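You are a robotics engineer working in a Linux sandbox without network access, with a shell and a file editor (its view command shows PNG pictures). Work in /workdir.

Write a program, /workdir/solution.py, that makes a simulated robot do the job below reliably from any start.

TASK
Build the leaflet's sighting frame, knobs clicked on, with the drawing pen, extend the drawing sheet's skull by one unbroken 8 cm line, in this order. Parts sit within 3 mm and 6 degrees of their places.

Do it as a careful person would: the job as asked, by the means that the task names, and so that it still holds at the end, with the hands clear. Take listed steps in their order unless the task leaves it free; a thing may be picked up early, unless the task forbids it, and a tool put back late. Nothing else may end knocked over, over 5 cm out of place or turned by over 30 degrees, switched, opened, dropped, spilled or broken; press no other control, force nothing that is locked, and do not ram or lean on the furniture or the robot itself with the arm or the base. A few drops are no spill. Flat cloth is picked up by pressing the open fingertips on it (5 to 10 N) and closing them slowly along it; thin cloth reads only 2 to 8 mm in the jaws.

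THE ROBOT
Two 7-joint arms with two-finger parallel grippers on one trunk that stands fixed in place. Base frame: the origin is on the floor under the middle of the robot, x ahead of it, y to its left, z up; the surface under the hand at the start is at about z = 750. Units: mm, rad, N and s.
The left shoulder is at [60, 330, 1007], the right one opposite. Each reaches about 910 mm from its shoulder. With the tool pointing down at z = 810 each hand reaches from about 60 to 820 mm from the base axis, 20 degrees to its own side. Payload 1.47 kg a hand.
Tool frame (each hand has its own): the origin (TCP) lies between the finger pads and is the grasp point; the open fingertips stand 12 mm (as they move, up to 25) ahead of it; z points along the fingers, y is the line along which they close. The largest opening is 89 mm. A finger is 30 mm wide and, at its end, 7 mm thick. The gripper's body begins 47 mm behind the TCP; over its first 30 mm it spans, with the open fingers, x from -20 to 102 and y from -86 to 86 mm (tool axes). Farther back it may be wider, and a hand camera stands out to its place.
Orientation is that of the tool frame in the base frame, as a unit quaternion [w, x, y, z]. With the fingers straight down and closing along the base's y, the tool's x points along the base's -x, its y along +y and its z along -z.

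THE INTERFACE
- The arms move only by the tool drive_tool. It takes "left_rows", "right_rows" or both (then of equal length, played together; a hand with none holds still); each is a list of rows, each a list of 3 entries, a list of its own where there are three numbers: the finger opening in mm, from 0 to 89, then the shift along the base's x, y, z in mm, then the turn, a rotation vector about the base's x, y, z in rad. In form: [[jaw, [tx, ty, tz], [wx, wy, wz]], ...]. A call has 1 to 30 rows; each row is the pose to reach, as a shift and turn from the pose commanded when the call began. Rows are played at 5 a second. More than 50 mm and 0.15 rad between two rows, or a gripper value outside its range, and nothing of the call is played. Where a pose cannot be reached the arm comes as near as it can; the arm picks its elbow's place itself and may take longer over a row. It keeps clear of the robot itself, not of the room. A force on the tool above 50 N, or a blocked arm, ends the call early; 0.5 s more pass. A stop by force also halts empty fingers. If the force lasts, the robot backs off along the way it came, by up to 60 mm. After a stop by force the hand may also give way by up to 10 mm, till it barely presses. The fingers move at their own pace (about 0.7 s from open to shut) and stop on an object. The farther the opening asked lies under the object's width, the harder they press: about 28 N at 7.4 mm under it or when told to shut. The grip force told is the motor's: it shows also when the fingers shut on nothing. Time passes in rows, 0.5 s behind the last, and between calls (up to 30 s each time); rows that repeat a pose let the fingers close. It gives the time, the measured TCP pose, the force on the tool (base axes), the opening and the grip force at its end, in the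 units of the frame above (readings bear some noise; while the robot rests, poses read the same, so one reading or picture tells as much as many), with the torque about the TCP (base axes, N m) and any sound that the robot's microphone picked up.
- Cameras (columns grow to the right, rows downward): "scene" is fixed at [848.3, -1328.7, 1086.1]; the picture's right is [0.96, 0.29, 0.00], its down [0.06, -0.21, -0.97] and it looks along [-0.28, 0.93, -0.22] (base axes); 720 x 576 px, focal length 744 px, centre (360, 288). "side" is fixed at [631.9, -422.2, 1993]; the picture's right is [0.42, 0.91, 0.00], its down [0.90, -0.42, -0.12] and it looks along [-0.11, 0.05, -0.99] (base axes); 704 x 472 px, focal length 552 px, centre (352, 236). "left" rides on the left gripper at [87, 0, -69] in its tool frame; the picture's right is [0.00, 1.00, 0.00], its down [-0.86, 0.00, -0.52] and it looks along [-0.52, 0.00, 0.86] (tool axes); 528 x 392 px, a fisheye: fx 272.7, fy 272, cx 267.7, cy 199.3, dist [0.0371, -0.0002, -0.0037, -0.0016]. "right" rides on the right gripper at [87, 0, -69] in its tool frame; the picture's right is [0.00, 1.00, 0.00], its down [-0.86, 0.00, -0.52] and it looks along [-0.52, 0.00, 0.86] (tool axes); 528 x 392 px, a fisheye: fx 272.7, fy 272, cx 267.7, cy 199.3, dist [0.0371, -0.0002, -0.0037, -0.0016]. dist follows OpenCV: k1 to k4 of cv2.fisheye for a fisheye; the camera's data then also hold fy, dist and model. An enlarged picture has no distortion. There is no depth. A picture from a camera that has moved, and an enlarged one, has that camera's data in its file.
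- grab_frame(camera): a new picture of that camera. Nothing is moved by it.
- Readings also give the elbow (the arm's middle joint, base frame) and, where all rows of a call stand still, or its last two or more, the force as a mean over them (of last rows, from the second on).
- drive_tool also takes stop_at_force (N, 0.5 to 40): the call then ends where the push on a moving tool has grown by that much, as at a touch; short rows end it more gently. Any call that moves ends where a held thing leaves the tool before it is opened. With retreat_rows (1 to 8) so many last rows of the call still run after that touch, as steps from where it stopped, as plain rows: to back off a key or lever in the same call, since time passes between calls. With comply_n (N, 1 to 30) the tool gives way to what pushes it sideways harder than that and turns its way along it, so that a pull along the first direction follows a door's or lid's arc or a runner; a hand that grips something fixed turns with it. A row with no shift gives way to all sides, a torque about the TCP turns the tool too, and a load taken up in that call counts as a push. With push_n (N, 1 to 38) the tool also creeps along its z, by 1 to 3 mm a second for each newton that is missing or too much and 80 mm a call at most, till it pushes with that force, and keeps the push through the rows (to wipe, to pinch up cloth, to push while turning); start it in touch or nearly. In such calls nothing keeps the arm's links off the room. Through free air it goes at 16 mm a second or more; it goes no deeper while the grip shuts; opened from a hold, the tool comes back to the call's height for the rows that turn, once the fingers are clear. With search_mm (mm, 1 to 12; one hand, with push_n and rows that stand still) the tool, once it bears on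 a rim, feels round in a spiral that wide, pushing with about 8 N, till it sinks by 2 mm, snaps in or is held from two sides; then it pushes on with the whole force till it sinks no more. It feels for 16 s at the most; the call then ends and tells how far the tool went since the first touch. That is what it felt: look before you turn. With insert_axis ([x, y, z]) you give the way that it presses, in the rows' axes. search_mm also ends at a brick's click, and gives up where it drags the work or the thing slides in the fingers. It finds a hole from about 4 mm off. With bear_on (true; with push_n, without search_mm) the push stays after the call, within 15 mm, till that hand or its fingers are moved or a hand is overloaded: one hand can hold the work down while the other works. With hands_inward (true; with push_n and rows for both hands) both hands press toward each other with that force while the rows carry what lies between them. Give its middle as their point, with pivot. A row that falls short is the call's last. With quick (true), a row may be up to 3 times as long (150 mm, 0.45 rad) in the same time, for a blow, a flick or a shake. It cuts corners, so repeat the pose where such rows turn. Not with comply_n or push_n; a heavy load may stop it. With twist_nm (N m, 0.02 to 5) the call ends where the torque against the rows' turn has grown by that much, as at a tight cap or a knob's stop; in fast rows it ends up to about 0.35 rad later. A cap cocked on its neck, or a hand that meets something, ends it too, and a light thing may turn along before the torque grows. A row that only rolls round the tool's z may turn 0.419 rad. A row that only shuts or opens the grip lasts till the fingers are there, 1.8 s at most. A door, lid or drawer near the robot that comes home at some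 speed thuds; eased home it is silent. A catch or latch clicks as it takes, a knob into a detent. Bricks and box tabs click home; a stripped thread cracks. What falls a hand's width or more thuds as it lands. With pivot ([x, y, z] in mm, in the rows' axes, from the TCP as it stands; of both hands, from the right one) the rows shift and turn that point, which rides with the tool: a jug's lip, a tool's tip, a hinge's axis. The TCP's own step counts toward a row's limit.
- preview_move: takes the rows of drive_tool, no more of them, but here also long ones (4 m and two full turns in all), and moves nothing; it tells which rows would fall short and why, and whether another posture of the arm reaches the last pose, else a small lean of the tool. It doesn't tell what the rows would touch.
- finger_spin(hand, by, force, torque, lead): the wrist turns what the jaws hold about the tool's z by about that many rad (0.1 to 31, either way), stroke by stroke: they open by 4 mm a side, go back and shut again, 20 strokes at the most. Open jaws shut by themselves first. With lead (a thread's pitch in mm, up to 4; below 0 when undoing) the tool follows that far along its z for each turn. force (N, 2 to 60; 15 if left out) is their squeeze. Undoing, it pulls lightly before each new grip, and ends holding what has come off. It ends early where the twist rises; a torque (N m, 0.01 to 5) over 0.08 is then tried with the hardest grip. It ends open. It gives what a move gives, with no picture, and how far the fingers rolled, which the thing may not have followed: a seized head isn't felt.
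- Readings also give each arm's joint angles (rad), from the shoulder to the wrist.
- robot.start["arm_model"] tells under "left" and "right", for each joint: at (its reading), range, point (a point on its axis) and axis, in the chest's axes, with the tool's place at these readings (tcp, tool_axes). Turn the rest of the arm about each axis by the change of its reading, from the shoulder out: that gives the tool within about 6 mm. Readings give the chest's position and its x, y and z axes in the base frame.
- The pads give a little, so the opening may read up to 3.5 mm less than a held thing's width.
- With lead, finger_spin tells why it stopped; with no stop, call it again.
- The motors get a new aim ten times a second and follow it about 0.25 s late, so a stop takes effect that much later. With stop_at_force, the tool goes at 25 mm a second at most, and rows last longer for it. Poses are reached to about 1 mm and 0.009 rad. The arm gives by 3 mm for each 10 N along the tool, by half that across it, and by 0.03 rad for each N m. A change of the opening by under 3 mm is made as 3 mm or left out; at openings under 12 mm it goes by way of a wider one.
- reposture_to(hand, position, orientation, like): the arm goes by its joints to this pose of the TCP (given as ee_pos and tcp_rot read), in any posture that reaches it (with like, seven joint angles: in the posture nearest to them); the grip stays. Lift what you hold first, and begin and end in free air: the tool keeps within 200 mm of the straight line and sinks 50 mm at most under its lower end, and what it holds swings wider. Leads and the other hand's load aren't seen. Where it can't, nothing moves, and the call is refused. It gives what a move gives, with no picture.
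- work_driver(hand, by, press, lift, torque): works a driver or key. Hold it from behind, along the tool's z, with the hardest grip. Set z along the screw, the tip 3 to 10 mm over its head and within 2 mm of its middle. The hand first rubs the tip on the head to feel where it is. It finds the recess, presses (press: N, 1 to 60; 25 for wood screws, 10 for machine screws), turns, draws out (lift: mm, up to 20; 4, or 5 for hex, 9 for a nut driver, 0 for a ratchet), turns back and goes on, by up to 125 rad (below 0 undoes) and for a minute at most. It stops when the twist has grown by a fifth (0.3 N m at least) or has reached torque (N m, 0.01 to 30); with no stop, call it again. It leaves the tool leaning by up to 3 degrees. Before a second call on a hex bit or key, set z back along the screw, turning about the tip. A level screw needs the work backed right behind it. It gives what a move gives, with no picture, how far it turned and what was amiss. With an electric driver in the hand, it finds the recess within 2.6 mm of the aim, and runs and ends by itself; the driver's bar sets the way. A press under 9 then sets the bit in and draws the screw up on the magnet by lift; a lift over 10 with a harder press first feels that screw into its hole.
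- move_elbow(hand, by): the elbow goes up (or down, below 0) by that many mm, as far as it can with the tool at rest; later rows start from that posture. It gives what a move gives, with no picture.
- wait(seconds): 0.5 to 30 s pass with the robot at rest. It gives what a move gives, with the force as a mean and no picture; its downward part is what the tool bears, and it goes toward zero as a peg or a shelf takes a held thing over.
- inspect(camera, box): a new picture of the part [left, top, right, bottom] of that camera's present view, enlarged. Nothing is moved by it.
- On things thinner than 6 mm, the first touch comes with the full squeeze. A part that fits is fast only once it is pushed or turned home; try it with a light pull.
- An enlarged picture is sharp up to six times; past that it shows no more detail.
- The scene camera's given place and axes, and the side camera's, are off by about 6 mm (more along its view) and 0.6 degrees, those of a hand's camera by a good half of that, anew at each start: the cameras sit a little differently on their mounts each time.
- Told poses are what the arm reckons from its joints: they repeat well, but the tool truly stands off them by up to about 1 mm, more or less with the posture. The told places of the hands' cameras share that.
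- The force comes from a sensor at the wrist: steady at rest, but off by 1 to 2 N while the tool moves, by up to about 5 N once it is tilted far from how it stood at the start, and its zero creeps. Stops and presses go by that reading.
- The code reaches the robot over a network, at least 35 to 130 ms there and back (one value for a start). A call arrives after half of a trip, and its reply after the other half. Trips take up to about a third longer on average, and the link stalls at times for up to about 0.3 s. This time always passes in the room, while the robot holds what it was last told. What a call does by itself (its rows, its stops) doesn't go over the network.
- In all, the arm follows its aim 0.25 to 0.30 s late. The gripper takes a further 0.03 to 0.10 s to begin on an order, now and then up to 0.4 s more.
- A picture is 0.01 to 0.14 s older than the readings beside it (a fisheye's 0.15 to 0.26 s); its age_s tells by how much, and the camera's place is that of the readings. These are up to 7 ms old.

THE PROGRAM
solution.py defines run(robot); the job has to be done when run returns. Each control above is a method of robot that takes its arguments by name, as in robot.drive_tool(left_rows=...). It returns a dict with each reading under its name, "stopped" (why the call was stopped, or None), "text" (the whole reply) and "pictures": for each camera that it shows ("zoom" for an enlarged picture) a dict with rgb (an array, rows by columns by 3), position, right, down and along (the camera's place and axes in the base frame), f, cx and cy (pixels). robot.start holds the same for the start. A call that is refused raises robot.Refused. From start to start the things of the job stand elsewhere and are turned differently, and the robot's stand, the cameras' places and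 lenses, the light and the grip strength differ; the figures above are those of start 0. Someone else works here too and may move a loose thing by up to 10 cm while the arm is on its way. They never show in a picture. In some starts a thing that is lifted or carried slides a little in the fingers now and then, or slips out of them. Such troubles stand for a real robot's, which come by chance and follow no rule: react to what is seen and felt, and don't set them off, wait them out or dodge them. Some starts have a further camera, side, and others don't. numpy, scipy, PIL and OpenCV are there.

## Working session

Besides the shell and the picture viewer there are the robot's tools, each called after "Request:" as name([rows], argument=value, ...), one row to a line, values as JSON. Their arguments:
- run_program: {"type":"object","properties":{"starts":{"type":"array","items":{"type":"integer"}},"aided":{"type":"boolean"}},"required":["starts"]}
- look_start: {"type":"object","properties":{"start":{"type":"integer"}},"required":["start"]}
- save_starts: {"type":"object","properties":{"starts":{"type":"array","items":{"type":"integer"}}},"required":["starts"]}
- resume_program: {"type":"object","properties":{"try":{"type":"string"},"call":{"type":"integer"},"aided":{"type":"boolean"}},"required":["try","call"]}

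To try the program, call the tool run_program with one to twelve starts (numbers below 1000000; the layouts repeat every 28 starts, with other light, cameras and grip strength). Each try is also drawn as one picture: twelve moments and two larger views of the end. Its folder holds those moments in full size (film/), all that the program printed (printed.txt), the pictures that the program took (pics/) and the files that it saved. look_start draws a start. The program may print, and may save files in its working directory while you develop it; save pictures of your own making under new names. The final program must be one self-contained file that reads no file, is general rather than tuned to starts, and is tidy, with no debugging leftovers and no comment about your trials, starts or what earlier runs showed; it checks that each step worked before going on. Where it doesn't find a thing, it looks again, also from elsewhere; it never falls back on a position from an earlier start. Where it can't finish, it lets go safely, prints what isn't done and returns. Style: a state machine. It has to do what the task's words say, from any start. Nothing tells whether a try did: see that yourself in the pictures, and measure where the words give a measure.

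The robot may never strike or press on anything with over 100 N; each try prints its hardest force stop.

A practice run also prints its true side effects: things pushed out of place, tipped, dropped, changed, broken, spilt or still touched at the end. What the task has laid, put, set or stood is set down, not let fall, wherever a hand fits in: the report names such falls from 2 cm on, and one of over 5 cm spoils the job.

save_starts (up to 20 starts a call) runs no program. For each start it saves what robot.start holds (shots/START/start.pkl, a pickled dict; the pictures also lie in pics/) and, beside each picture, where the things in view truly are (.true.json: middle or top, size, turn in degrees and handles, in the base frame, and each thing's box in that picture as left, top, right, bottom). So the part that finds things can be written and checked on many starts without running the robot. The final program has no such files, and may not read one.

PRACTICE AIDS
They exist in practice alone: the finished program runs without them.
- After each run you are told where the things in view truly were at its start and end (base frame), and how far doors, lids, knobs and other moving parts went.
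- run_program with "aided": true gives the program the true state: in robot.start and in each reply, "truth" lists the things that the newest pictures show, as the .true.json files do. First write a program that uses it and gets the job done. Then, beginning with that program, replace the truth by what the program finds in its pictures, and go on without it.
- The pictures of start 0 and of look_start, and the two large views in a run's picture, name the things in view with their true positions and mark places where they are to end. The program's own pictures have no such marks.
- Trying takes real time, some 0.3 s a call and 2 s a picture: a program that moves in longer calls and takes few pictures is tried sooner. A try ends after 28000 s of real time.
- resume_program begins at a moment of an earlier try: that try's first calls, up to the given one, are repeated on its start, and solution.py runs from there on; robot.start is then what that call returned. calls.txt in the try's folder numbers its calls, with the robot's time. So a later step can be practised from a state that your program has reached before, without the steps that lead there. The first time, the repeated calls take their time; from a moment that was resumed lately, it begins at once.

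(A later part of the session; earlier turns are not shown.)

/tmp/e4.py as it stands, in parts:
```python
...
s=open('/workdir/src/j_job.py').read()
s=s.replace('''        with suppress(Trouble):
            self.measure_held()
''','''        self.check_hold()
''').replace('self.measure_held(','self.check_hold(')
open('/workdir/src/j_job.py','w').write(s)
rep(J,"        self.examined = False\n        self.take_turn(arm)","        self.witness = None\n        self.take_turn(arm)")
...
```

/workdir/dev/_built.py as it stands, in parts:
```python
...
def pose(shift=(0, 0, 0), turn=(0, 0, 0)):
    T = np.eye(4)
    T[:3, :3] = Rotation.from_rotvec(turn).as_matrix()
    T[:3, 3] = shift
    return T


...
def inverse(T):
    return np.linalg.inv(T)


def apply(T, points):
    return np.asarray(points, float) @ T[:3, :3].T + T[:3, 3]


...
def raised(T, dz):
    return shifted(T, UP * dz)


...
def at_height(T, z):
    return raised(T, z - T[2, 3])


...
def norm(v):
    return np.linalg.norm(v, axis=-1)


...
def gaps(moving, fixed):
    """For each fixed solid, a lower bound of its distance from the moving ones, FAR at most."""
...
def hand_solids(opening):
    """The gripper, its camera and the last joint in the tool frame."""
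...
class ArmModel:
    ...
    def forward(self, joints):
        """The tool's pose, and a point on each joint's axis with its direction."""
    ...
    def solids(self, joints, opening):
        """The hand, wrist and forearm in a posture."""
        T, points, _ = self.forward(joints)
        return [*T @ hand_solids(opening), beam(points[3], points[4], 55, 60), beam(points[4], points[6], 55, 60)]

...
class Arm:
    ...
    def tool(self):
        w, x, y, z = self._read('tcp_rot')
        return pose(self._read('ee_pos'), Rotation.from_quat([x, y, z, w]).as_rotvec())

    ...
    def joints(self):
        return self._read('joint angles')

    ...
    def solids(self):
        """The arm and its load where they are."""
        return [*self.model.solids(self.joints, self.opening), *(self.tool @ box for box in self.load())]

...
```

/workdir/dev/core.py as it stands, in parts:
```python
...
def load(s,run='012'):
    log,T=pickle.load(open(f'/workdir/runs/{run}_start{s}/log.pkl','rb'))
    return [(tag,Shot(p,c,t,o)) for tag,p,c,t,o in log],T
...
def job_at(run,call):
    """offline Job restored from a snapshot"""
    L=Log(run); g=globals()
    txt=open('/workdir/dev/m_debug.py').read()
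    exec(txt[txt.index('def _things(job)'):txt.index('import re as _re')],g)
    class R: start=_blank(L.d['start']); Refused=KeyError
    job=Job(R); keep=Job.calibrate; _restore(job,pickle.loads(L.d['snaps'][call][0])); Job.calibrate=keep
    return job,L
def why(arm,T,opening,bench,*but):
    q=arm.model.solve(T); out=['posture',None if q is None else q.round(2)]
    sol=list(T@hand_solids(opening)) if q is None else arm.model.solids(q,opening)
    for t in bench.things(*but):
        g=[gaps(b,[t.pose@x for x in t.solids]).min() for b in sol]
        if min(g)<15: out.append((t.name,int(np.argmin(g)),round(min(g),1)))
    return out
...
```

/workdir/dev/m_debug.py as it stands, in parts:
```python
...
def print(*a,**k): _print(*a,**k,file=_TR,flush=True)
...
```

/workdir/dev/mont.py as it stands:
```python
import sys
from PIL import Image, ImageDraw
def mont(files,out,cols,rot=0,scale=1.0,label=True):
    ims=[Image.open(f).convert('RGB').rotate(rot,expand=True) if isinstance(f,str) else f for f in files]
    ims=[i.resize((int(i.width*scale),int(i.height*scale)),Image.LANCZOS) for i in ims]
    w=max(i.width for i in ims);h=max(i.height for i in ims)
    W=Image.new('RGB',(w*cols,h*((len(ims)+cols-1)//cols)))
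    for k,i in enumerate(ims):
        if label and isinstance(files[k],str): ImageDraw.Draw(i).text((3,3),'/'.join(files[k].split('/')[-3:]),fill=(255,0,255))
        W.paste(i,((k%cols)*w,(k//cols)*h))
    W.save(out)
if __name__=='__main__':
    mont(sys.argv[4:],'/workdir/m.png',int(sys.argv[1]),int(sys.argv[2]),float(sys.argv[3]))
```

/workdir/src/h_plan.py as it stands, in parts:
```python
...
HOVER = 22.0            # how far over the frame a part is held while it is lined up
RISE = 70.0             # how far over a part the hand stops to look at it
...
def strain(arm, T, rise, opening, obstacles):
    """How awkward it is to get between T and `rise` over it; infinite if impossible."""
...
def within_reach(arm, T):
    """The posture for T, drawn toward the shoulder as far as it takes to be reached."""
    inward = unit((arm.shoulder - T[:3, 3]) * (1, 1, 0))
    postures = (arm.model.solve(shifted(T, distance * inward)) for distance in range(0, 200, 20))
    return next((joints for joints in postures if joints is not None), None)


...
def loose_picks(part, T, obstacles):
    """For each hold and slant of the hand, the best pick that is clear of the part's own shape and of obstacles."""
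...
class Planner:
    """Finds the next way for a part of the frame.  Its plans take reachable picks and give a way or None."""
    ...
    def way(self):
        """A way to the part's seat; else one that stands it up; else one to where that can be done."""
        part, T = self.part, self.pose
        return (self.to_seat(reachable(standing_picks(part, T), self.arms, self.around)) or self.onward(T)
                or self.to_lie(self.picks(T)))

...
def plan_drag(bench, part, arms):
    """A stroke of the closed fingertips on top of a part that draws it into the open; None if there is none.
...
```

```bash
cd /workdir && cat dev/core.py && cat src/b_solids.py && cat dev/lays.py
```

```text
import glob
_src=''.join(open(f).read() for f in sorted(glob.glob('/workdir/src/*.py')))
open('/workdir/dev/_built.py','w').write(_src)
exec(compile(_src,'/workdir/dev/_built.py','exec'))
np.set_printoptions(precision=3,suppress=True,linewidth=170)
from PIL import Image
def overlay(shot,items,gamma=0.7,scale=1,others=()):
    im=(255*(shot.rgb/255)**gamma).astype(np.uint8)
    im=cv2.resize(im,None,fx=scale,fy=scale,interpolation=cv2.INTER_CUBIC)
    for T,shape,col in items:
        P,_,_=shape.edges(apply(inverse(T),shot.eye)); P=apply(T,P)
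        if not shape.on_hand: P=P[shot.sees(P,others)]
        for u,v in (shot.project(P)+.5)*scale-.5:
            if abs(u)<5000 and abs(v)<5000: cv2.circle(im,(int(u*16),int(v*16)),16,col,-1,cv2.LINE_AA,4)
    return Image.fromarray(im)
import pickle,sys,os,json
sys.path.insert(0,'/workdir/dev'); sys.path.insert(0,'/workdir')
from mont import mont
def load(s,run='012'):
    log,T=pickle.load(open(f'/workdir/runs/{run}_start{s}/log.pkl','rb'))
    return [(tag,Shot(p,c,t,o)) for tag,p,c,t,o in log],T
def tp(T,n): return [flat(*t['centre'],np.radians(t['yaw'] or 0)) for k,t in sorted(T.items()) if t['name']==n]
H={'grooved post':82,'bottom rail':10,'top rail':5,'grid pane':52,'peep sight':24,'post knob':10,'sight rod':36.5,'sight sleeve':20,'frame base':11,'frame board':14}
def rundir(r):
    return sorted(glob.glob(f'/workdir/runs/{r}*'))[0] if not os.path.isdir(f'/workdir/runs/{r}') else f'/workdir/runs/{r}'
class Log:
    def __init__(s,r):
        d=pickle.load(open(rundir(r)+'/log.pkl','rb')); s.fits=d['fits']; s.raw=d['shots']; s.truth=d['truth']; s.d=d
        b=Bench(); s.shape={t.name:t.shape for t in (*[v for v in vars(b).values() if isinstance(v,Thing)],*b.parts)}; s.shape['?']=pane_top_shape()
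    def shot(s,i):
        p,c,t,o=s.raw[i][:4]; return Shot({**p,'rgb':cv2.imdecode(p['rgb'],1)},c,t,o)
    def refit(s,i,shape=None,prior=None):
        f=s.fits[i]
        return fit_shape([(s.shot(k),shape or s.shape[f['name']]) for k in f['shots']],f['guess'],f['prior'] if prior is None else prior,f['frame'],[(T,s.shape[n]) for T,n in f['others'] if n in s.shape])
    def view(s,i,scale=1.2,gamma=.7):
        f=s.fits[i]; out=[]
        for k in f['shots']:
            im=overlay(s.shot(k),[(f['pose'],s.shape[f['name']],(0,255,0))],gamma,scale,[(T,s.shape[n]) for T,n in f['others'] if n in s.shape])
            ImageDraw.Draw(im).text((3,3),f"{i} {f['name']} {f['support']:.2f} {f['state']}",fill=(255,0,255)); out.append(im)
        return out
from PIL import ImageDraw
def job_at(run,call):
    """offline Job restored from a snapshot"""
    L=Log(run); g=globals()
    txt=open('/workdir/dev/m_debug.py').read()
    exec(txt[txt.index('def _things(job)'):txt.index('import re as _re')],g)
    class R: start=_blank(L.d['start']); Refused=KeyError
    job=Job(R); keep=Job.calibrate; _restore(job,pickle.loads(L.d['snaps'][call][0])); Job.calibrate=keep
    return job,L
def why(arm,T,opening,bench,*but):
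    q=arm.model.solve(T); out=['posture',None if q is None else q.round(2)]
    sol=list(T@hand_solids(opening)) if q is None else arm.model.solids(q,opening)
    for t in bench.things(*but):
        g=[gaps(b,[t.pose@x for x in t.solids]).min() for b in sol]
        if min(g)<15: out.append((t.name,int(np.argmin(g)),round(min(g),1)))
    return out
def plan_way(b,p,arms): return Planner(b,p,p.pose,arms).way()
def halved(s,k=2):
    p=dict(s.picture); p['rgb']=cv2.resize(np.asarray(p['rgb']),None,fx=1/k,fy=1/k,interpolation=cv2.INTER_AREA)
    for a in('f','cx','cy','fy'):
        if a in p: p[a]=p[a]/k
    return Shot(p,s.camera,s.tool,s.opening)
# ---------------------------------------------------------------------------- clearance
# A solid is a box given as a 4 x 4 matrix: its three half edges, then its middle.

FAR = 60.0


def solid(low, high):
    low, high = np.array(low, float), np.array(high, float)
    return pose((low + high) / 2) @ np.diag([*np.abs(high - low) / 2, 1])


def upright(half_x, half_y, height):
    return solid((-half_x, -half_y, 0), (half_x, half_y, height))


def beam(a, b, half_thick, half_wide):
    """A box from point a to point b, whose width lies level."""
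    a, b = np.array(a, float), np.array(b, float)
    side = unit(np.cross(b - a, UP) + 1e-6)
    T = pose((a + b) / 2)
    T[:3, :3] = np.column_stack([(b - a) / 2, half_wide * side, half_thick * unit(np.cross(b - a, side))])
    return T


def gaps(moving, fixed):
    """For each fixed solid, a lower bound of its distance from the moving ones, FAR at most."""
    moving, fixed = np.reshape(moving, (-1, 4, 4))[:, :3], np.reshape(fixed, (-1, 4, 4))[:, :3]
    between = moving[:, None, :, 3] - fixed[None, :, :, 3]
    spans = np.abs(moving[:, None, :, :3]).sum(-1) + np.abs(fixed[None, :, :, :3]).sum(-1)
    i, j = np.nonzero(np.all(np.abs(between) < spans + FAR, axis=-1))
    a, b = moving[i, :, :3].transpose(0, 2, 1), fixed[j, :, :3].transpose(0, 2, 1)
    axes = unit(np.concatenate([a, b, np.cross(a[:, :, None], b[:, None]).reshape(-1, 9, 3)], 1))
    reach = np.abs(axes @ np.concatenate([a, b], 1).transpose(0, 2, 1)).sum(-1)
    apart = np.abs(axes @ between[i, j, :, None])[..., 0] - reach
    found = np.full(len(fixed), FAR)
    np.minimum.at(found, j, apart.max(1, initial=-FAR))
    return found


def hand_solids(opening):
    """The gripper, its camera and the last joint in the tool frame."""
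    h, tip = opening / 2, fingertip(opening)
    found = [solid((-20, -50, -77), (29, 50, -47)), solid((-37, -50, -152), (37, 50, -77)),
             solid((-56, -17, -119), (-33, 17, -82)), solid((-50, -50, -260), (50, 50, -152)),
             beam((80.5, 0, -89), (102, 0, -77), 12.5, 14), beam((36, 0, -122), (82, 0, -92), 7, 14)]
    for side in (-1, 1):
        found += [solid((-16, side * h, tip - 40), (16, side * (h + 7.5), tip)),
                  solid((-12, side * h, tip - 40), (12, side * (h + 16), tip - 8)),
                  solid((-19, side * h, -80), (19, side * max(60, h + 42), tip - 37))]
    return np.array(found)


exec(open('/workdir/dev/core.py').read())
import tab, time as _t
def layout(s,built=0):
    T=list(tab.things(s).values()); g=lambda n:[t for t in T if t['name']==n]
    b=Bench(); P=lambda t,z:flat(*t['centre'][:2],z,np.radians(t['yaw'] or 0))
    b.board.pose=P(g('frame board')[0],750); b.base.pose=P(g('frame base')[0],750)
    b.leaflet.pose=flat(365,min(-590,b.base.pose[1,3]-335),750,np.radians(-84))
    for i,p in enumerate(b.parts[:10]):
        p.pose=b.board.pose@pose(p.slot)
        if p.tint and i!=5:
            for t in g('post knob' if p.name=='knob' else p.name):
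                if not b.covers(b.board,np.array(t['centre'])): p.pose=P(t,750)
        if i<built: p.pose=b.seat(p)
    class R: start=pickle.load(open(f'/workdir/shots/{s}/start.pkl','rb')); Refused=KeyError
    return b,[Arm(R,'right'),Arm(R,'left')]
def say(w): return w and f"{w.purpose}/{w.arm.side[0]}/{lean_of(w.starts[0]@w.grip@pose(turn=(np.pi,0,0))):.1f}"
```

```bash
cd /workdir && export OMP_NUM_THREADS=1 OPENBLAS_NUM_THREADS=1 && cat > /tmp/a.py <<'EOF'
exec(open('/workdir/dev/core.py').read())
job,L=job_at('036_start59',310)
arm=job.arm; job.lean=np.zeros(3)
goal=raised(job.goal(),job.part.entry+HOVER)
print(goal.round(2)); print(why(arm,goal,4,job.bench))
obstacles=np.array([*job.bench.obstacles(),*job.arms[1].solids()])
carried = np.array([*hand_solids(max(arm.opening, arm.jaw)), *arm.load()])
def sic(end, posture):
    via = arm.model.forward(posture)[0]
    steps = np.linspace(end, via, 2 + int(norm((via - end)[:3, 3]) / 15))
    needed = np.minimum(gaps(end @ carried, obstacles) - 1, 8)
    g=gaps([T @ carried for T in steps], obstacles)
    return [(k,round(g[k],1),round(needed[k],1),obstacles[k][:3,3].round()) for k in np.flatnonzero(g<needed)]
for z in range(860,1250,40):
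    q=within_reach(arm,at_height(goal,max(z,goal[2,3])))
    print(z,None if q is None else (q.round(2),arm.model.forward(q)[0][:3,3].round()),q is not None and sic(goal,q))
print(job.way.grip.round(2), job.way.end.round(2))
EOF
python /tmp/a.py
```

```text
[[   1.      0.01   -0.    403.34]
 [   0.01   -1.     -0.   -371.91]
 [  -0.      0.     -1.    898.9 ]
 [   0.      0.      0.      1.  ]]
['posture', array([-0.12, -0.33,  0.  ,  2.58,  0.  ,  0.89, -0.13]), ('leaflet', 11, np.float64(9.8))]
860 (array([-0.12, -0.33,  0.  ,  2.58,  0.  ,  0.89, -0.13]), array([ 403., -372.,  899.])) []
900 (array([-0.12, -0.33,  0.  ,  2.58,  0.  ,  0.89, -0.13]), array([ 403., -372.,  900.])) []
940 (array([-0.12, -0.39,  0.  ,  2.51,  0.  ,  1.03, -0.13]), array([ 403., -372.,  940.])) [(np.int64(12), np.float64(7.9), np.float64(8.0), array([ 343., -661.,  884.]))]
980 (array([-0.12, -0.43,  0.  ,  2.42,  0.  ,  1.15, -0.13]), array([ 403., -372.,  980.])) [(np.int64(12), np.float64(7.8), np.float64(8.0), array([ 343., -661.,  884.]))]
1020 (array([-0.12, -0.45,  0.  ,  2.32,  0.  ,  1.27, -0.13]), array([ 403., -372., 1020.])) [(np.int64(12), np.float64(7.8), np.float64(8.0), array([ 343., -661.,  884.]))]
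1060 (array([-0.12, -0.45,  0.  ,  2.21,  0.  ,  1.39, -0.13]), array([ 403., -372., 1060.])) [(np.int64(12), np.float64(7.8), np.float64(8.0), array([ 343., -661.,  884.]))]
1100 (array([-0.12, -0.44,  0.  ,  2.08,  0.  ,  1.5 , -0.13]), array([ 403., -372., 1100.])) [(np.int64(12), np.float64(7.8), np.float64(8.0), array([ 343., -661.,  884.]))]
1140 (array([-0.12, -0.41,  0.  ,  1.95,  0.  ,  1.61, -0.13]), array([ 403., -372., 1140.])) [(np.int64(12), np.float64(7.8), np.float64(8.0), array([ 343., -661.,  884.]))]
1180 (array([-0.12, -0.37,  0.  ,  1.79,  0.  ,  1.72, -0.13]), array([ 403., -372., 1180.])) [(np.int64(12), np.float64(7.8), np.float64(8.0), array([ 343., -661.,  884.]))]
1220 (array([-0.12, -0.31,  0.  ,  1.62,  0.  ,  1.84, -0.13]), array([ 403., -372., 1220.])) [(np.int64(12), np.float64(7.8), np.float64(8.0), array([ 343., -661.,  884.]))]
[[-1.  0.  0.  0.]
 [ 0.  1.  0.  0.]
 [-0.  0. -1. 50.]
 [ 0.  0.  0.  1.]] [[  -1.      0.01    0.    403.44]
 [  -0.01   -1.      0.   -371.91]
 [   0.      0.      1.    812.  ]
 [   0.      0.      0.      1.  ]]
```

```bash
cd /workdir && dev/pb 036_start59 379 520 '==|way |!!|guess' 150 | head -70; dev/pb 036_start47 230 830 'way |!!|guess#.*r12|fit#.*knob s.*/(0\.[5-9]|1)|drive.*(STOP|j0 .0.0 0.0 0.0)|== (grasp|drag|approach)' 170 | grep -v 'r=.*at=.*90[0-9]\.' | head -70
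```

```text
 == survey peep sight @379
 == resume peep sight @386
 == go_on peep sight @386
 way on use lay right cost 1.1 lean 0.01 to [480 -180 750] 3s
 == use peep sight @386
 == lay peep sight @395
 == choose peep sight @403
 way seat right cost 1.9 lean 0.25 from [480 -180 750] tilt 0 to [403 -372 812] 0s
 == approach peep sight @403
 == grasp peep sight @406
 == lift peep sight @410
 == use peep sight @411
 == carry peep sight @411
 == align peep sight @417
 == insert peep sight @421
 == release peep sight @422
 == check peep sight @424
 == choose peep sight @426
 == search drawing pen @426
 !! TROUBLE there is no free way for the right arm
 == recover drawing pen @435
 == survey drawing pen @438
 !! TROUBLE there is no free way for the right arm
 == recover drawing pen @441
 == survey drawing pen @444
 !! TROUBLE there is no free way for the right arm
 == recover drawing pen @447
 == survey drawing pen @450
 !! TROUBLE there is no free way for the right arm
 == recover drawing pen @453
 == survey drawing pen @456
 !! TROUBLE there is no free way for the right arm
 == recover drawing pen @459
 == survey drawing pen @462
 !! TROUBLE there is no free way for the right arm
 == recover drawing pen @465
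 == survey drawing pen @468
 !! TROUBLE there is no free way for the right arm
 == recover drawing pen @471
 == survey drawing pen @474
 !! TROUBLE there is no free way for the right arm
 == recover drawing pen @477
 == survey drawing pen @480
 !! TROUBLE there is no free way for the right arm
 == recover drawing pen @483
 == survey drawing pen @486
 !! TROUBLE there is no free way for the right arm
 == recover drawing pen @489
 == survey drawing pen @492
 !! TROUBLE there is no free way for the right arm
 == recover drawing pen @495
 == survey drawing pen @498
 !! TROUBLE there is no free way for the right arm
 == recover drawing pen @501
 == survey drawing pen @504
 !! TROUBLE there is no free way for the right arm
 == give_up drawing pen @507
 == withdraw drawing pen @507
 !! TROUBLE there is no free way for the right arm
 == grasp knob @230
 fit#113 knob s=0.51/0.6 d=[-0.2 0.1 1.6] r=[0 -3 0] at=[452.6 -90.5 938.8]
 !! TROUBLE the knob has slid in the jaws
 fit#115 knob s=0.69/0.7 d=[0.1 0.0 -0.0] r=[0 1 0] at=[399.0 -65.4 1093.4]
 way on use seat right cost 3.3 lean 0.01 to [452 -90 906] 1s
 271 t473 drive r n9 j0 [16.6 23.3 -19.6] -> [415.0 -199.7 1072.7] F[-0.7 0.4 -0.3] w0.0 g23 STOP 9 (right) the held thing left the tool {'heard': 'thud'}
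 !! TROUBLE the knob slipped out of the fingers
 guess#181 r12 ev=0.29 s=0.37 v=1.0 tone=0.50 at=[450.5 -222.3 778.1] tilt=10 true [451.0, -222.0, 781.0] tilt 85
 guess#184 r12 ev=0.48 s=0.48 v=0.8 tone=0.91 at=[449.8 -221.8 780.7] tilt=3 true [451.0, -222.0, 781.0] tilt 85
 guess#185 r12 ev=0.20 s=0.20 v=1.0 tone=0.69 at=[325.9 -86.2 779.4] tilt=7 true [325.0, -82.0, 760.0] tilt 0
 guess#187 r12 ev=0.31 s=0.43 v=1.0 tone=0.41 at=[450.7 -222.6 780.5] tilt=77 true [451.0, -222.0, 781.0] tilt 85
 way seat left cost 10.5 lean 1.10 from [450 -222 772] tilt 0 to [452 -90 906] 2s
 == approach knob @447
 fit#188 knob s=0.47/1.0 d=[-0.4 1.3 -0.1] r=[-0 0 0] at=[450.1 -223.1 771.9]
 == grasp knob @453
 !! TROUBLE the fingers missed the knob
 guess#222 r12 ev=0.28 s=0.38 v=1.0 tone=0.43 at=[451.8 -221.8 782.4] tilt=84 true [451.0, -222.0, 781.0] tilt 85
 guess#224 r12 ev=0.69 s=0.69 v=1.0 tone=0.86 at=[450.7 -222.5 782.0] tilt=85 true [451.0, -222.0, 781.0] tilt 85
 way lay left cost 16.3 lean 0.86 from [460 -218 781] tilt 85 to [337 -307 759] 11s
 == approach knob @616
 fit#225 knob s=0.75/1.0 d=[0.6 0.5 0.4] r=[-2 3 -2] at=[460.2 -217.5 781.3]
 == grasp knob @624
 !! TROUBLE the fingers missed the knob
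 guess#259 r12 ev=0.27 s=0.36 v=1.0 tone=0.45 at=[450.7 -222.9 779.7] tilt=12 true [451.0, -222.0, 781.0] tilt 85
 guess#261 r12 ev=0.63 s=0.63 v=1.0 tone=0.85 at=[450.8 -223.2 781.7] tilt=84 true [451.0, -222.0, 781.0] tilt 85
 way lay left cost 16.4 lean 0.85 from [460 -219 781] tilt 84 to [337 -307 759] 10s
 == approach knob @706
 fit#262 knob s=0.78/1.0 d=[0.3 1.1 0.7] r=[3 -5 2] at=[460.0 -217.5 781.5]
 == grasp knob @719
 !! TROUBLE the fingers missed the knob
 guess#296 r12 ev=0.48 s=0.48 v=1.0 tone=0.87 at=[450.9 -222.8 780.0] tilt=2 true [451.0, -222.0, 781.0] tilt 85
 guess#298 r12 ev=0.55 s=0.55 v=0.8 tone=0.85 at=[450.0 -221.8 780.1] tilt=11 true [451.0, -222.0, 781.0] tilt 85
 way seat left cost 11.1 lean 1.10 from [450 -222 772] tilt 0 to [452 -90 906] 2s
 == approach knob @804
 REFUSED reposture_to it found no way there; nothing moved
 fit#299 knob s=0.46/1.0 d=[-1.9 -0.2 -0.0] r=[0 -0 0] at=[451.9 -221.2 772.0]
 == grasp knob @813
 !! TROUBLE the fingers missed the knob
```

```bash
cd /workdir && export OMP_NUM_THREADS=1 OPENBLAS_NUM_THREADS=1 && dev/pl 036_start59 '== search drawing pen' | head -32 | cut -c1-170; cat > /tmp/a.py <<'EOF'
exec(open('/workdir/dev/core.py').read())
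for c in (435,438,444):
    job,L=job_at('036_start59',c)
    for a in job.arms: print(a.side,a.aim[:3,3].round(),a.aim[:3,2].round(2),a.joints.round(2), why(a,a.aim,88,job.bench))
    print(job.parked)
EOF
python /tmp/a.py
```

```text
 == search drawing pen @426
 !! TROUBLE there is no free way for the right arm
Setback: there is no free way for the right arm
 == recover drawing pen @435
 437 t768 drive l n6 j36 [0.0 0.0 60.0] -> [400.0 170.4 1149.6] F[0.3 0.4 -0.2] w36.4 g0 
 == survey drawing pen @438
 !! TROUBLE there is no free way for the right arm
Setback: there is no free way for the right arm
 == recover drawing pen @441
 443 t777 drive l n6 j88 [0.0 0.0 60.0] -> [399.9 170.1 1149.6] F[0.2 0.1 -0.6] w88.0 g0 
 == survey drawing pen @444
 !! TROUBLE there is no free way for the right arm
Setback: there is no free way for the right arm
 == recover drawing pen @447
 449 t786 drive l n6 j88 [0.0 0.0 60.0] -> [400.2 170.1 1149.8] F[0.2 0.0 -0.2] w88.0 g0 
 == survey drawing pen @450
 !! TROUBLE there is no free way for the right arm
Setback: there is no free way for the right arm
 == recover drawing pen @453
 455 t794 drive l n6 j88 [0.0 0.0 60.0] -> [399.5 170.2 1150.0] F[0.4 0.1 -0.6] w88.0 g0 
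 == survey drawing pen @456
 !! TROUBLE there is no free way for the right arm
Setback: there is no free way for the right arm
 == recover drawing pen @459
 461 t803 drive l n6 j88 [0.0 0.0 60.0] -> [400.0 170.2 1150.1] F[0.2 0.0 -0.9] w88.0 g0 
 == survey drawing pen @462
 !! TROUBLE there is no free way for the right arm
Setback: there is no free way for the right arm
 == recover drawing pen @465
 467 t812 drive l n6 j88 [0.0 0.0 60.0] -> [399.9 170.2 1150.0] F[0.2 -0.2 -0.5] w88.0 g0 
 == survey drawing pen @468
 !! TROUBLE there is no free way for the right arm
left [ 400.  170. 1090.] [-0.34 -0.   -0.94] [ 0.16 -0.06  0.18  1.73  0.13  1.8  -2.79] ['posture', array([ 0.36, -0.07,  0.  ,  1.73,  0.12,  1.8 , -2.78])]
right [ 403. -372.  922.] [-0.25 -0.   -0.97] [-0.04 -0.16 -0.06  2.32 -0.04  1.23 -0.09] ['posture', array([-0.11, -0.16,  0.  ,  2.32, -0.03,  1.23, -0.1 ]), ('leaflet', 11, np.float64(7.9))]
False
left [ 400.  170. 1150.] [-0.34 -0.   -0.94] [ 0.16 -0.02  0.18  1.51  0.13  1.98 -2.76] ['posture', array([ 0.35, -0.02,  0.  ,  1.51,  0.13,  1.98, -2.76])]
right [ 403. -372.  922.] [-0.25 -0.   -0.97] [-0.04 -0.16 -0.06  2.32 -0.04  1.23 -0.09] ['posture', array([-0.11, -0.16,  0.  ,  2.32, -0.03,  1.23, -0.1 ]), ('leaflet', 11, np.float64(7.9))]
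False
left [ 400.  170. 1150.] [-0.34 -0.   -0.94] [ 0.17 -0.02  0.18  1.51  0.13  1.98 -2.76] ['posture', array([ 0.35, -0.02,  0.  ,  1.51,  0.13,  1.98, -2.76])]
right [ 403. -372.  922.] [-0.25 -0.   -0.97] [-0.04 -0.16 -0.06  2.32 -0.04  1.23 -0.09] ['posture', array([-0.11, -0.16,  0.  ,  2.32, -0.03,  1.23, -0.1 ]), ('leaflet', 11, np.float64(7.9))]
False
```

```bash
cd /workdir && dev/pq 036_start47 616 630 170 | head -20; dev/pq 036_start47 225 272 170 | grep -v 'fit#.*\(post\|rail\|pane\|board\|base\|leaflet\|rod\|peep\)' | head -40
```

```text
 == take_stock knob @616
 == choose knob @616
 way lay left cost 16.3 lean 0.86 from [460 -218 781] tilt 85 to [337 -307 759] 11s
 == approach knob @616
 fit#225 knob s=0.75/1.0 d=[0.6 0.5 0.4] r=[-2 3 -2] at=[460.2 -217.5 781.3]
 == grasp knob @624
 627 t1163 drive l n4 j28 [28.4 10.2 -26.2] {sf: 4} -> [439.9 -223.5 898.4] F[-1.3 1.4 0.6] w27.7 g0 
 !! TROUBLE the fingers missed the knob
 == recover knob @628
 == choose top rail @225
 way seat right cost 5.2 lean 0.00 from [309 116 768] tilt 0 to [452 -90 906] 1s
 == approach knob @225
 fit#112 knob s=0.62/1.0 d=[-0.0 0.4 0.1] r=[0 0 0] at=[309.0 116.4 768.1]
 == grasp knob @230
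 233 t405 drive r n4 j34 [0.0 0.0 -40.0] {sf: 4} -> [309.1 116.4 795.7] F[0.1 0.5 0.0] w33.5 g0 
 == lift knob @234
 == use knob @235
 == carry knob @235
 == align knob @239
 fit#113 knob s=0.51/0.6 d=[-0.2 0.1 1.6] r=[0 -3 0] at=[452.6 -90.5 938.8]
 !! TROUBLE the knob has slid in the jaws
 == recover knob @241
 == examine knob @242
 examined#114 s=0.78 v=0.7 tone=0.20 moved=[-0.9 0.3 1.1] swing=0.1 at=[399.0 -65.4 1103.3] tilt=0.5 1s true [399.0, -66.0, 1103.0] tilt 3
 fit#115 knob s=0.69/0.7 d=[0.1 0.0 -0.0] r=[0 1 0] at=[399.0 -65.4 1093.4]
 == survey knob @254
 == resume knob @261
 == go_on knob @261
 way on use seat right cost 3.3 lean 0.01 to [452 -90 906] 1s
 == use knob @261
 == carry knob @270
 271 t473 drive r n9 j0 [16.6 23.3 -19.6] -> [415.0 -199.7 1072.7] F[-0.7 0.4 -0.3] w0.0 g23 STOP 9 (right) the held thing left the tool {'heard': 'thud'}
 !! TROUBLE the knob slipped out of the fingers
 == recover knob @271
```

```bash
cd /workdir && export OMP_NUM_THREADS=1 OPENBLAS_NUM_THREADS=1 && dev/pb 036_start47 616 630 '.' 200 | head -20; sed -n 615,632p runs/036_start47/calls.txt | cut -c1-260; cat > /tmp/a.py <<'EOF'
exec(open('/workdir/dev/core.py').read())
for c in (624,628):
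    job,L=job_at('036_start47',c)
    for a in job.arms: print(a.side,'aim',a.aim[:3,3].round(),'tool',a.tool[:3,3].round(),a.aim[:3,2].round(2),a.joints.round(2), why(a,a.aim,88,job.bench))
    print(job.arm.model.limits.T)
    print({k:v for k,v in job.arm.reply.items() if k.startswith('left') or k=='stopped'})
EOF
python /tmp/a.py
```

```text
 == take_stock knob @616
 == choose knob @616
 way lay left cost 16.3 lean 0.86 from [460 -218 781] tilt 85 to [337 -307 759] 11s
 == approach knob @616
 fit#225 knob s=0.75/1.0 d=[0.6 0.5 0.4] r=[-2 3 -2] at=[460.2 -217.5 781.3]
 == grasp knob @624
 626 t1161 drive l n1 j28 [0.7 0.6 -29.5] -> [411.6 -234.8 924.9] F[-1.2 1.5 0.8] w27.7 g0 
 627 t1163 drive l n4 j28 [28.4 10.2 -26.2] {sf: 4} -> [439.9 -223.5 898.4] F[-1.3 1.4 0.6] w27.7 g0 
 !! TROUBLE the fingers missed the knob
 == recover knob @628
 630 t1169 drive l n15 j8 [0.0 0.0 150.0] -> [439.7 -224.0 1048.2] F[-1.3 1.5 0.2] w8.2 g0 
615 1129.5 s drive_tool
616 1130.0 s inspect
617 1145.0 s drive_tool
618 1147.4 s drive_tool
619 1149.8 s drive_tool
620 1152.0 s drive_tool
621 1153.0 s reposture_to
622 1156.0 s drive_tool
623 1158.3 s drive_tool
624 1158.7 s inspect
625 1160.2 s drive_tool
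626 1161.0 s drive_tool
627 1163.2 s drive_tool
628 1164.6 s drive_tool
629 1165.8 s drive_tool
630 1169.4 s drive_tool
631 1171.0 s drive_tool
632 1173.5 s drive_tool
left aim [ 412. -234.  861.] tool [ 412. -235.  925.] [ 0.71  0.26 -0.65] [ 1.24  0.75  0.06  1.27 -0.93  1.34 -0.98] ['posture', array([ 1.27,  0.83,  0.  ,  1.3 , -0.93,  1.25, -0.9 ])]
right aim [ 150. -700. 1150.] tool [ 150. -700. 1150.] [ 0. -0. -1.] [-1.31 -0.29 -0.02  1.81 -0.    1.62  2.22] ['posture', array([-1.33, -0.29,  0.  ,  1.81,  0.  ,  1.62,  2.21])]
[[-3.054 -2.025 -3.054 -0.052 -3.054 -1.658 -3.054]
 [ 3.054  2.059  3.054  3.159  3.054  3.107  3.054]]
{'stopped': None, 'left_ee_pos': [411.5, -234.9, 925.0], 'left_tcp_rot': [0.417, -0.245, 0.875, 0.029], 'left_contact_force': [-1.1, 1.4, 0.8], 'left_ft_torque': [-0.17, -0.01, -0.18], 'left_gripper_width': 88.1, 'left_gripper_force': 0.1, 'left_joint angles': [1.241, 0.749, 0.056, 1.269, -0.934, 1.335, -0.977], 'left_elbow': [134.0, 104.0, 1186.0], 'left hand out of reach, approached as far as the arm can': 'row 4 (row 4: the arm would meet the other arm; short by 4.0 mm and 0.0 rad)', "left joints allow a turn about the tool's z of": [2.094, -0.349]}
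left aim [ 441. -224.  805.] tool [ 440. -224.  899.] [ 0.71  0.26 -0.66] [ 1.2   0.77  0.04  1.3  -0.96  1.26 -0.96] ['posture', array([ 1.21,  0.92,  0.  ,  1.31, -0.97,  1.15, -0.85]), ('base', 9, np.float64(5.3)), ('leaflet', 3, np.float64(12.5)), ('post', 6, np.float64(-3.9)), ('grid pane', 6, np.float64(9.5))]
right aim [ 150. -700. 1150.] tool [ 150. -700. 1150.] [ 0. -0. -1.] [-1.31 -0.29 -0.02  1.81 -0.    1.62  2.22] ['posture', array([-1.33, -0.29,  0.  ,  1.81,  0.  ,  1.62,  2.21])]
[[-3.054 -2.025 -3.054 -0.052 -3.054 -1.658 -3.054]
 [ 3.054  2.059  3.054  3.159  3.054  3.107  3.054]]
{'stopped': None, 'left_ee_pos': [439.8, -224.0, 898.8], 'left_tcp_rot': [0.416, -0.244, 0.875, 0.029], 'left_contact_force': [-1.5, 1.7, 0.7], 'left_mean force': [-1.2, 1.5, 0.6], 'left_ft_torque': [-0.2, -0.07, -0.24], 'left_gripper_width': 0.0, 'left_gripper_force': 23.0, 'left_joint angles': [1.196, 0.773, 0.042, 1.304, -0.956, 1.258, -0.963], 'left_elbow': [146.8, 104.1, 1180.0], "left joints allow a turn about the tool's z of": [2.094, -4.712]}
```

```bash
cd /workdir && export OMP_NUM_THREADS=1 OPENBLAS_NUM_THREADS=1 && dev/pb 036_start47 830 1760 'way |!!|== (drag)' 150 | head -30; cat > /tmp/a.py <<'EOF'
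exec(open('/workdir/dev/core.py').read())
job,L=job_at('036_start47',624)
b,p=job.bench,job.part
print(p.pose.round(2)); print(inverse(b.base.pose)@np.r_[apply(p.pose,p.middle),1])
a=job.arm; T,pts,ax=a.model.forward(a.joints); print(pts.round())
o=job.arms[1]; print(o.model.forward(o.joints)[1].round())
pl=Planner(b,p,p.pose,job.arms)
ws=loose_picks(p,p.pose,pl.around)
for w in ws:
    T=w.starts[0]@w.grip
    print(T[:3,2].round(2),T[:3,0].round(2),round(w.cost,1),[round(strain(x,T,RISE,w.width+w.play,pl.around),1) for x in job.arms], why(o,T,w.width+w.play,b,p,b.table)[1:])
w=plan_drag(b,p,job.arms); print(w and (w.arm.side,w.cost,(w.starts[0]@w.grip).round(2),(w.end-w.starts[0])[:3,3]))
EOF
python /tmp/a.py | sed 's/np.float64//g'
```

```text
 way lay left cost 15.6 lean 0.85 from [460 -218 781] tilt 84 to [337 -307 759] 9s
 !! TROUBLE the fingers missed the knob
 way lay left cost 15.7 lean 0.85 from [460 -219 781] tilt 84 to [337 -307 759] 9s
 !! TROUBLE the fingers missed the knob
 way lay left cost 12.5 lean 0.86 from [460 -217 781] tilt 85 to [503 -27 759] 9s
 !! TROUBLE the fingers missed the knob
 way lay left cost 15.7 lean 0.85 from [460 -218 781] tilt 84 to [337 -307 759] 9s
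 !! TROUBLE the fingers missed the knob
 way lay left cost 9.9 lean 1.10 from [460 -218 783] tilt 83 to [453 460 752] 8s
 !! TROUBLE there is no free way for the left arm
 way lay left cost 12.6 lean 0.86 from [459 -217 781] tilt 83 to [452 458 752] 8s
 !! TROUBLE the fingers missed the knob
 way lay left cost 9.8 lean 1.11 from [460 -219 781] tilt 83 to [453 460 752] 8s
 !! TROUBLE there is no free way for the left arm
[[  -0.08    0.46   -0.88  460.2 ]
 [  -0.04   -0.89   -0.46 -217.47]
 [  -1.      0.      0.09  781.25]
 [   0.      0.      0.      1.  ]]
[49.478 21.173 32.162  1.   ]
[[  60.  330. 1007.]
 [  60.  330. 1007.]
 [ 125.  141. 1222.]
 [ 134.  104. 1186.]
 [ 229. -225. 1108.]
 [ 229. -225. 1108.]
 [ 304. -273. 1023.]]
[[  60. -330. 1007.]
 [  60. -330. 1007.]
 [  38. -248. 1288.]
 [  50. -297. 1303.]
 [ 131. -625. 1397.]
 [ 131. -625. 1397.]
 [ 149. -699. 1301.]]
[ 0.71  0.26 -0.65] [0.53 0.4  0.74] 2.2 [(8.2), inf] [None, ('base', 6, (3.0)), ('leaflet', 3, (12.5)), ('post', 10, (0.6)), ('bottom rail', 9, (6.0)), ('grid pane', 9, (1.5))]
[ 0.71  0.26 -0.65] [-0.53 -0.4  -0.74] 2.2 [(8.1), inf] [None, ('base', 9, (3.0)), ('leaflet', 3, (12.5)), ('post', 7, (0.6)), ('bottom rail', 6, (6.0)), ('grid pane', 6, (1.5))]
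None
```

```bash
cd /workdir && export OMP_NUM_THREADS=1 OPENBLAS_NUM_THREADS=1 && cat > /tmp/a.py <<'EOF'
import glob,pickle,numpy as np
from scipy.spatial.transform import Rotation
for f in sorted(glob.glob('/workdir/runs/03[0-6]_start*/log.pkl')):
    try: d=pickle.load(open(f,'rb'))
    except Exception as e: continue
    seen=set(); out=[]
    for c,ss in sorted(d['snaps'].items()):
        try: s=pickle.loads(ss[0])
        except Exception as e: continue
        for side,a in s['arms'].items():
            r=a['reply']; off=np.linalg.norm(a['aim'][:3,3]-r[side+'_ee_pos'])
            keys={k:v for k,v in r.items() if 'reach' in k}
            if (keys or off>5) and (side,tuple(r[side+'_ee_pos'])) not in seen:
                seen.add((side,tuple(r[side+'_ee_pos']))); out.append((c,s['state'],side,round(off),[str(v)[:70] for v in keys.values()]))
    if out: print(f.split('/')[-2],len(out),out[:3])
EOF
python /tmp/a.py | cut -c1-420
```

```text
034_start40 2 [(1757, 'survey', 'right', 33, []), (1770, 'resume', 'right', 12, [])]
035_start41 1 [(579, 'insert', 'right', 11, [])]
035_start42 1 [(660, 'examine', 'left', 21, ['row 14 (row 14: the arm is stretched; short by 11.0 mm and 0.0 rad)'])]
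035_start46 1 [(646, 'examine', 'right', 7, ['row 15 (row 15: the arm is stretched; short by 7.0 mm and 0.0 rad)'])]
036_start47 27 [(453, 'grasp', 'left', 180, ['row 1 (row 1: the arm would meet the other arm; short by 26.0 mm and 0']), (457, 'recover', 'left', 210, []), (460, 'survey', 'left', 210, [])]
036_start51 1 [(122, 'survey', 'right', 51, [])]
036_start54 8 [(179, 'align', 'left', 10, []), (182, 'examine', 'left', 10, []), (195, 'survey', 'left', 9, [])]
```

```bash
cd /workdir && dev/pb 036_start54 160 182 '.' 170 | grep -v 'guess#' | tail -22; echo; dev/pb 036_start51 110 123 '.' 190 | grep -v 'fit#' | head; echo;  dev/pb 035_start41 570 580 '.' 190 | head -20; cat runs/036_start54/printed.txt | head -5; ls runs/036_start54
```

```text
 == take_stock post @164
 == choose post @164
 way seat left cost 4.2 lean 0.01 from [503 104 777] tilt 90 to [492 -263 754] 1s
 == approach post @164
 fit#104 post s=0.75/1.0 d=[-0.5 -0.6 -0.3] r=[-9 7 0] at=[502.8 103.0 776.0]
 == grasp post @167
 169 t365 drive l n2 j26 [-0.0 -0.1 -30.1] -> [458.0 13.7 838.4] F[0.4 0.0 0.4] w25.6 g0 
 170 t367 drive l n4 j26 [0.2 -0.6 -40.0] {sf: 4} -> [458.3 14.3 798.8] F[0.4 -0.3 0.3] w25.6 g0 
 == lift post @171
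 172 t370 drive l n3 j0 [0.0 0.0 30.0] -> [458.7 13.9 829.2] F[0.3 -0.3 0.2] w18.0 g28 
 == use post @172
 == carry post @172
 == align post @179
 fit#105 post s=0.73/0.4 d=[-2.5 0.3 1.3] r=[-0 -18 -1] at=[493.2 -250.4 789.9]
 !! TROUBLE the post has slid in the jaws
 == recover post @181
 182 t388 drive l n11 j0 [0.0 0.0 106.3] -> [475.6 -256.7 998.5] F[0.2 0.4 -0.2] w18.0 g28 
 == examine post @182
 posture differs [-0.13 -0.05 0.26 1.83 0.93 1.66 2.22] [0.14 -0.05 0.00 1.83 0.92 1.65 2.22]
 examined#106 s=0.73 v=1.6 tone=0.76 moved=[2.9 0.0 -0.7] swing=-1.1 at=[425.6 72.8 1097.4] tilt=92.1 2s true [426.0, 73.0, 1098.0] tilt 92
 fit#107 post s=0.64/0.7 d=[-0.0 0.0 -0.1] r=[-0 4 -0] at=[507.5 69.3 1100.0]

 == grasp grid pane @113
 115 t193 drive r n2 j18 [50.3 -1.2 -30.0] -> [435.5 189.9 896.4] F[0.1 -0.1 -0.2] w17.6 g0 
 116 t195 drive r n4 j18 [0.0 0.0 -40.0] {sf: 4} -> [435.5 189.2 855.7] F[0.4 -0.2 -0.2] w17.6 g0 
 == lift grid pane @117
 118 t198 drive r n3 j0 [0.0 0.0 30.0] -> [435.4 189.5 885.4] F[0.3 -0.2 -0.8] w3.6 g26 
 == use grid pane @118
 == carry grid pane @118
 119 t200 drive r n8 j0 [-11.8 -16.4 219.9] -> [424.3 172.9 1106.5] F[0.4 0.0 -0.4] w0.0 g23 STOP 8 (right) the held thing left the tool {'heard': 'thud'}
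 !! TROUBLE the grid pane slipped out of the fingers
 == recover grid pane @119

 == align sight rod @576
 ** ERR check_hold foot [6.4 -0.4 -12.8] mid [5.5 -0.4 -13.1] axis 1.6
 fit#324 base s=0.54/0.2 d=[-1.7 0.5 -0.3] r=[0 0 6] at=[420.6 -174.7 749.7]
 579 t1058 drive r n3 j0 [0.5 1.3 -20.0] -> [367.7 -167.6 840.9] F[-4.6 -4.4 23.7] w10.4 g28 
 == insert sight rod @579
 580 t1059 drive r n5 j0 [0.0 0.0 -23.0] {sf: 5} -> [367.0 -168.4 835.6] F[0.7 0.4 -0.4] w10.0 g28 STOP 2 (right) FORCE 
 581 t1077 drive r n2 j0 [0.0 0.0 0.0] {'push_n': 8, 'search_mm': 3, 'insert_axis': [0, 0, -1]} -> [364.7 -168.1 822.6] F[4.4 -1.8 6.9] w9.6 g28 {'the right tool went since the first touch':
 582 t1078 drive r n1 j0 [1.7 -0.7 1.0] -> [364.8 -168.6 822.6] F[0.8 -0.8 6.8] w9.6 g28 
 583 t1079 drive r n4 j0 [0.0 0.0 -16.6] {sf: 5} -> [364.9 -168.7 822.5] F[2.1 0.5 -0.1] w9.6 g28 STOP 2 (right) FORCE 
 584 t1096 drive r n2 j0 [0.0 0.0 0.0] {'push_n': 8, 'search_mm': 3, 'insert_axis': [0, 0, -1]} -> [368.5 -169.6 822.2] F[-8.4 -0.7 8.2] w9.6 g28 {'the right tool went since the first touch'
 585 t1097 drive r n1 j0 [-2.1 0.8 1.0] -> [366.3 -170.3 822.0] F[-6.4 -2.0 6.0] w9.6 g28 
 586 t1098 drive r n4 j0 [0.0 0.0 -16.2] {sf: 5} -> [366.4 -170.1 822.0] F[-4.4 -1.5 3.3] w9.6 g28 STOP 2 (right) FORCE 
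 !! TROUBLE the sight rod stops 12 mm short of its seat
SUMMARY seated 11 calls 829 events ['60:the post slipped out of the fingers', '127:the post slipped out of the fingers', '181:the post has slid in the jaws', '225:the post has slid in the jaws', '270:the base is not where it was', '309:the post slipped out of the fingers', '367:the post slipped out of the fingers', '529:the top rail slipped out of the fingers']
calls.txt
film
film.png
log.pkl
pics
printed.txt
solution.py
trace.txt
```

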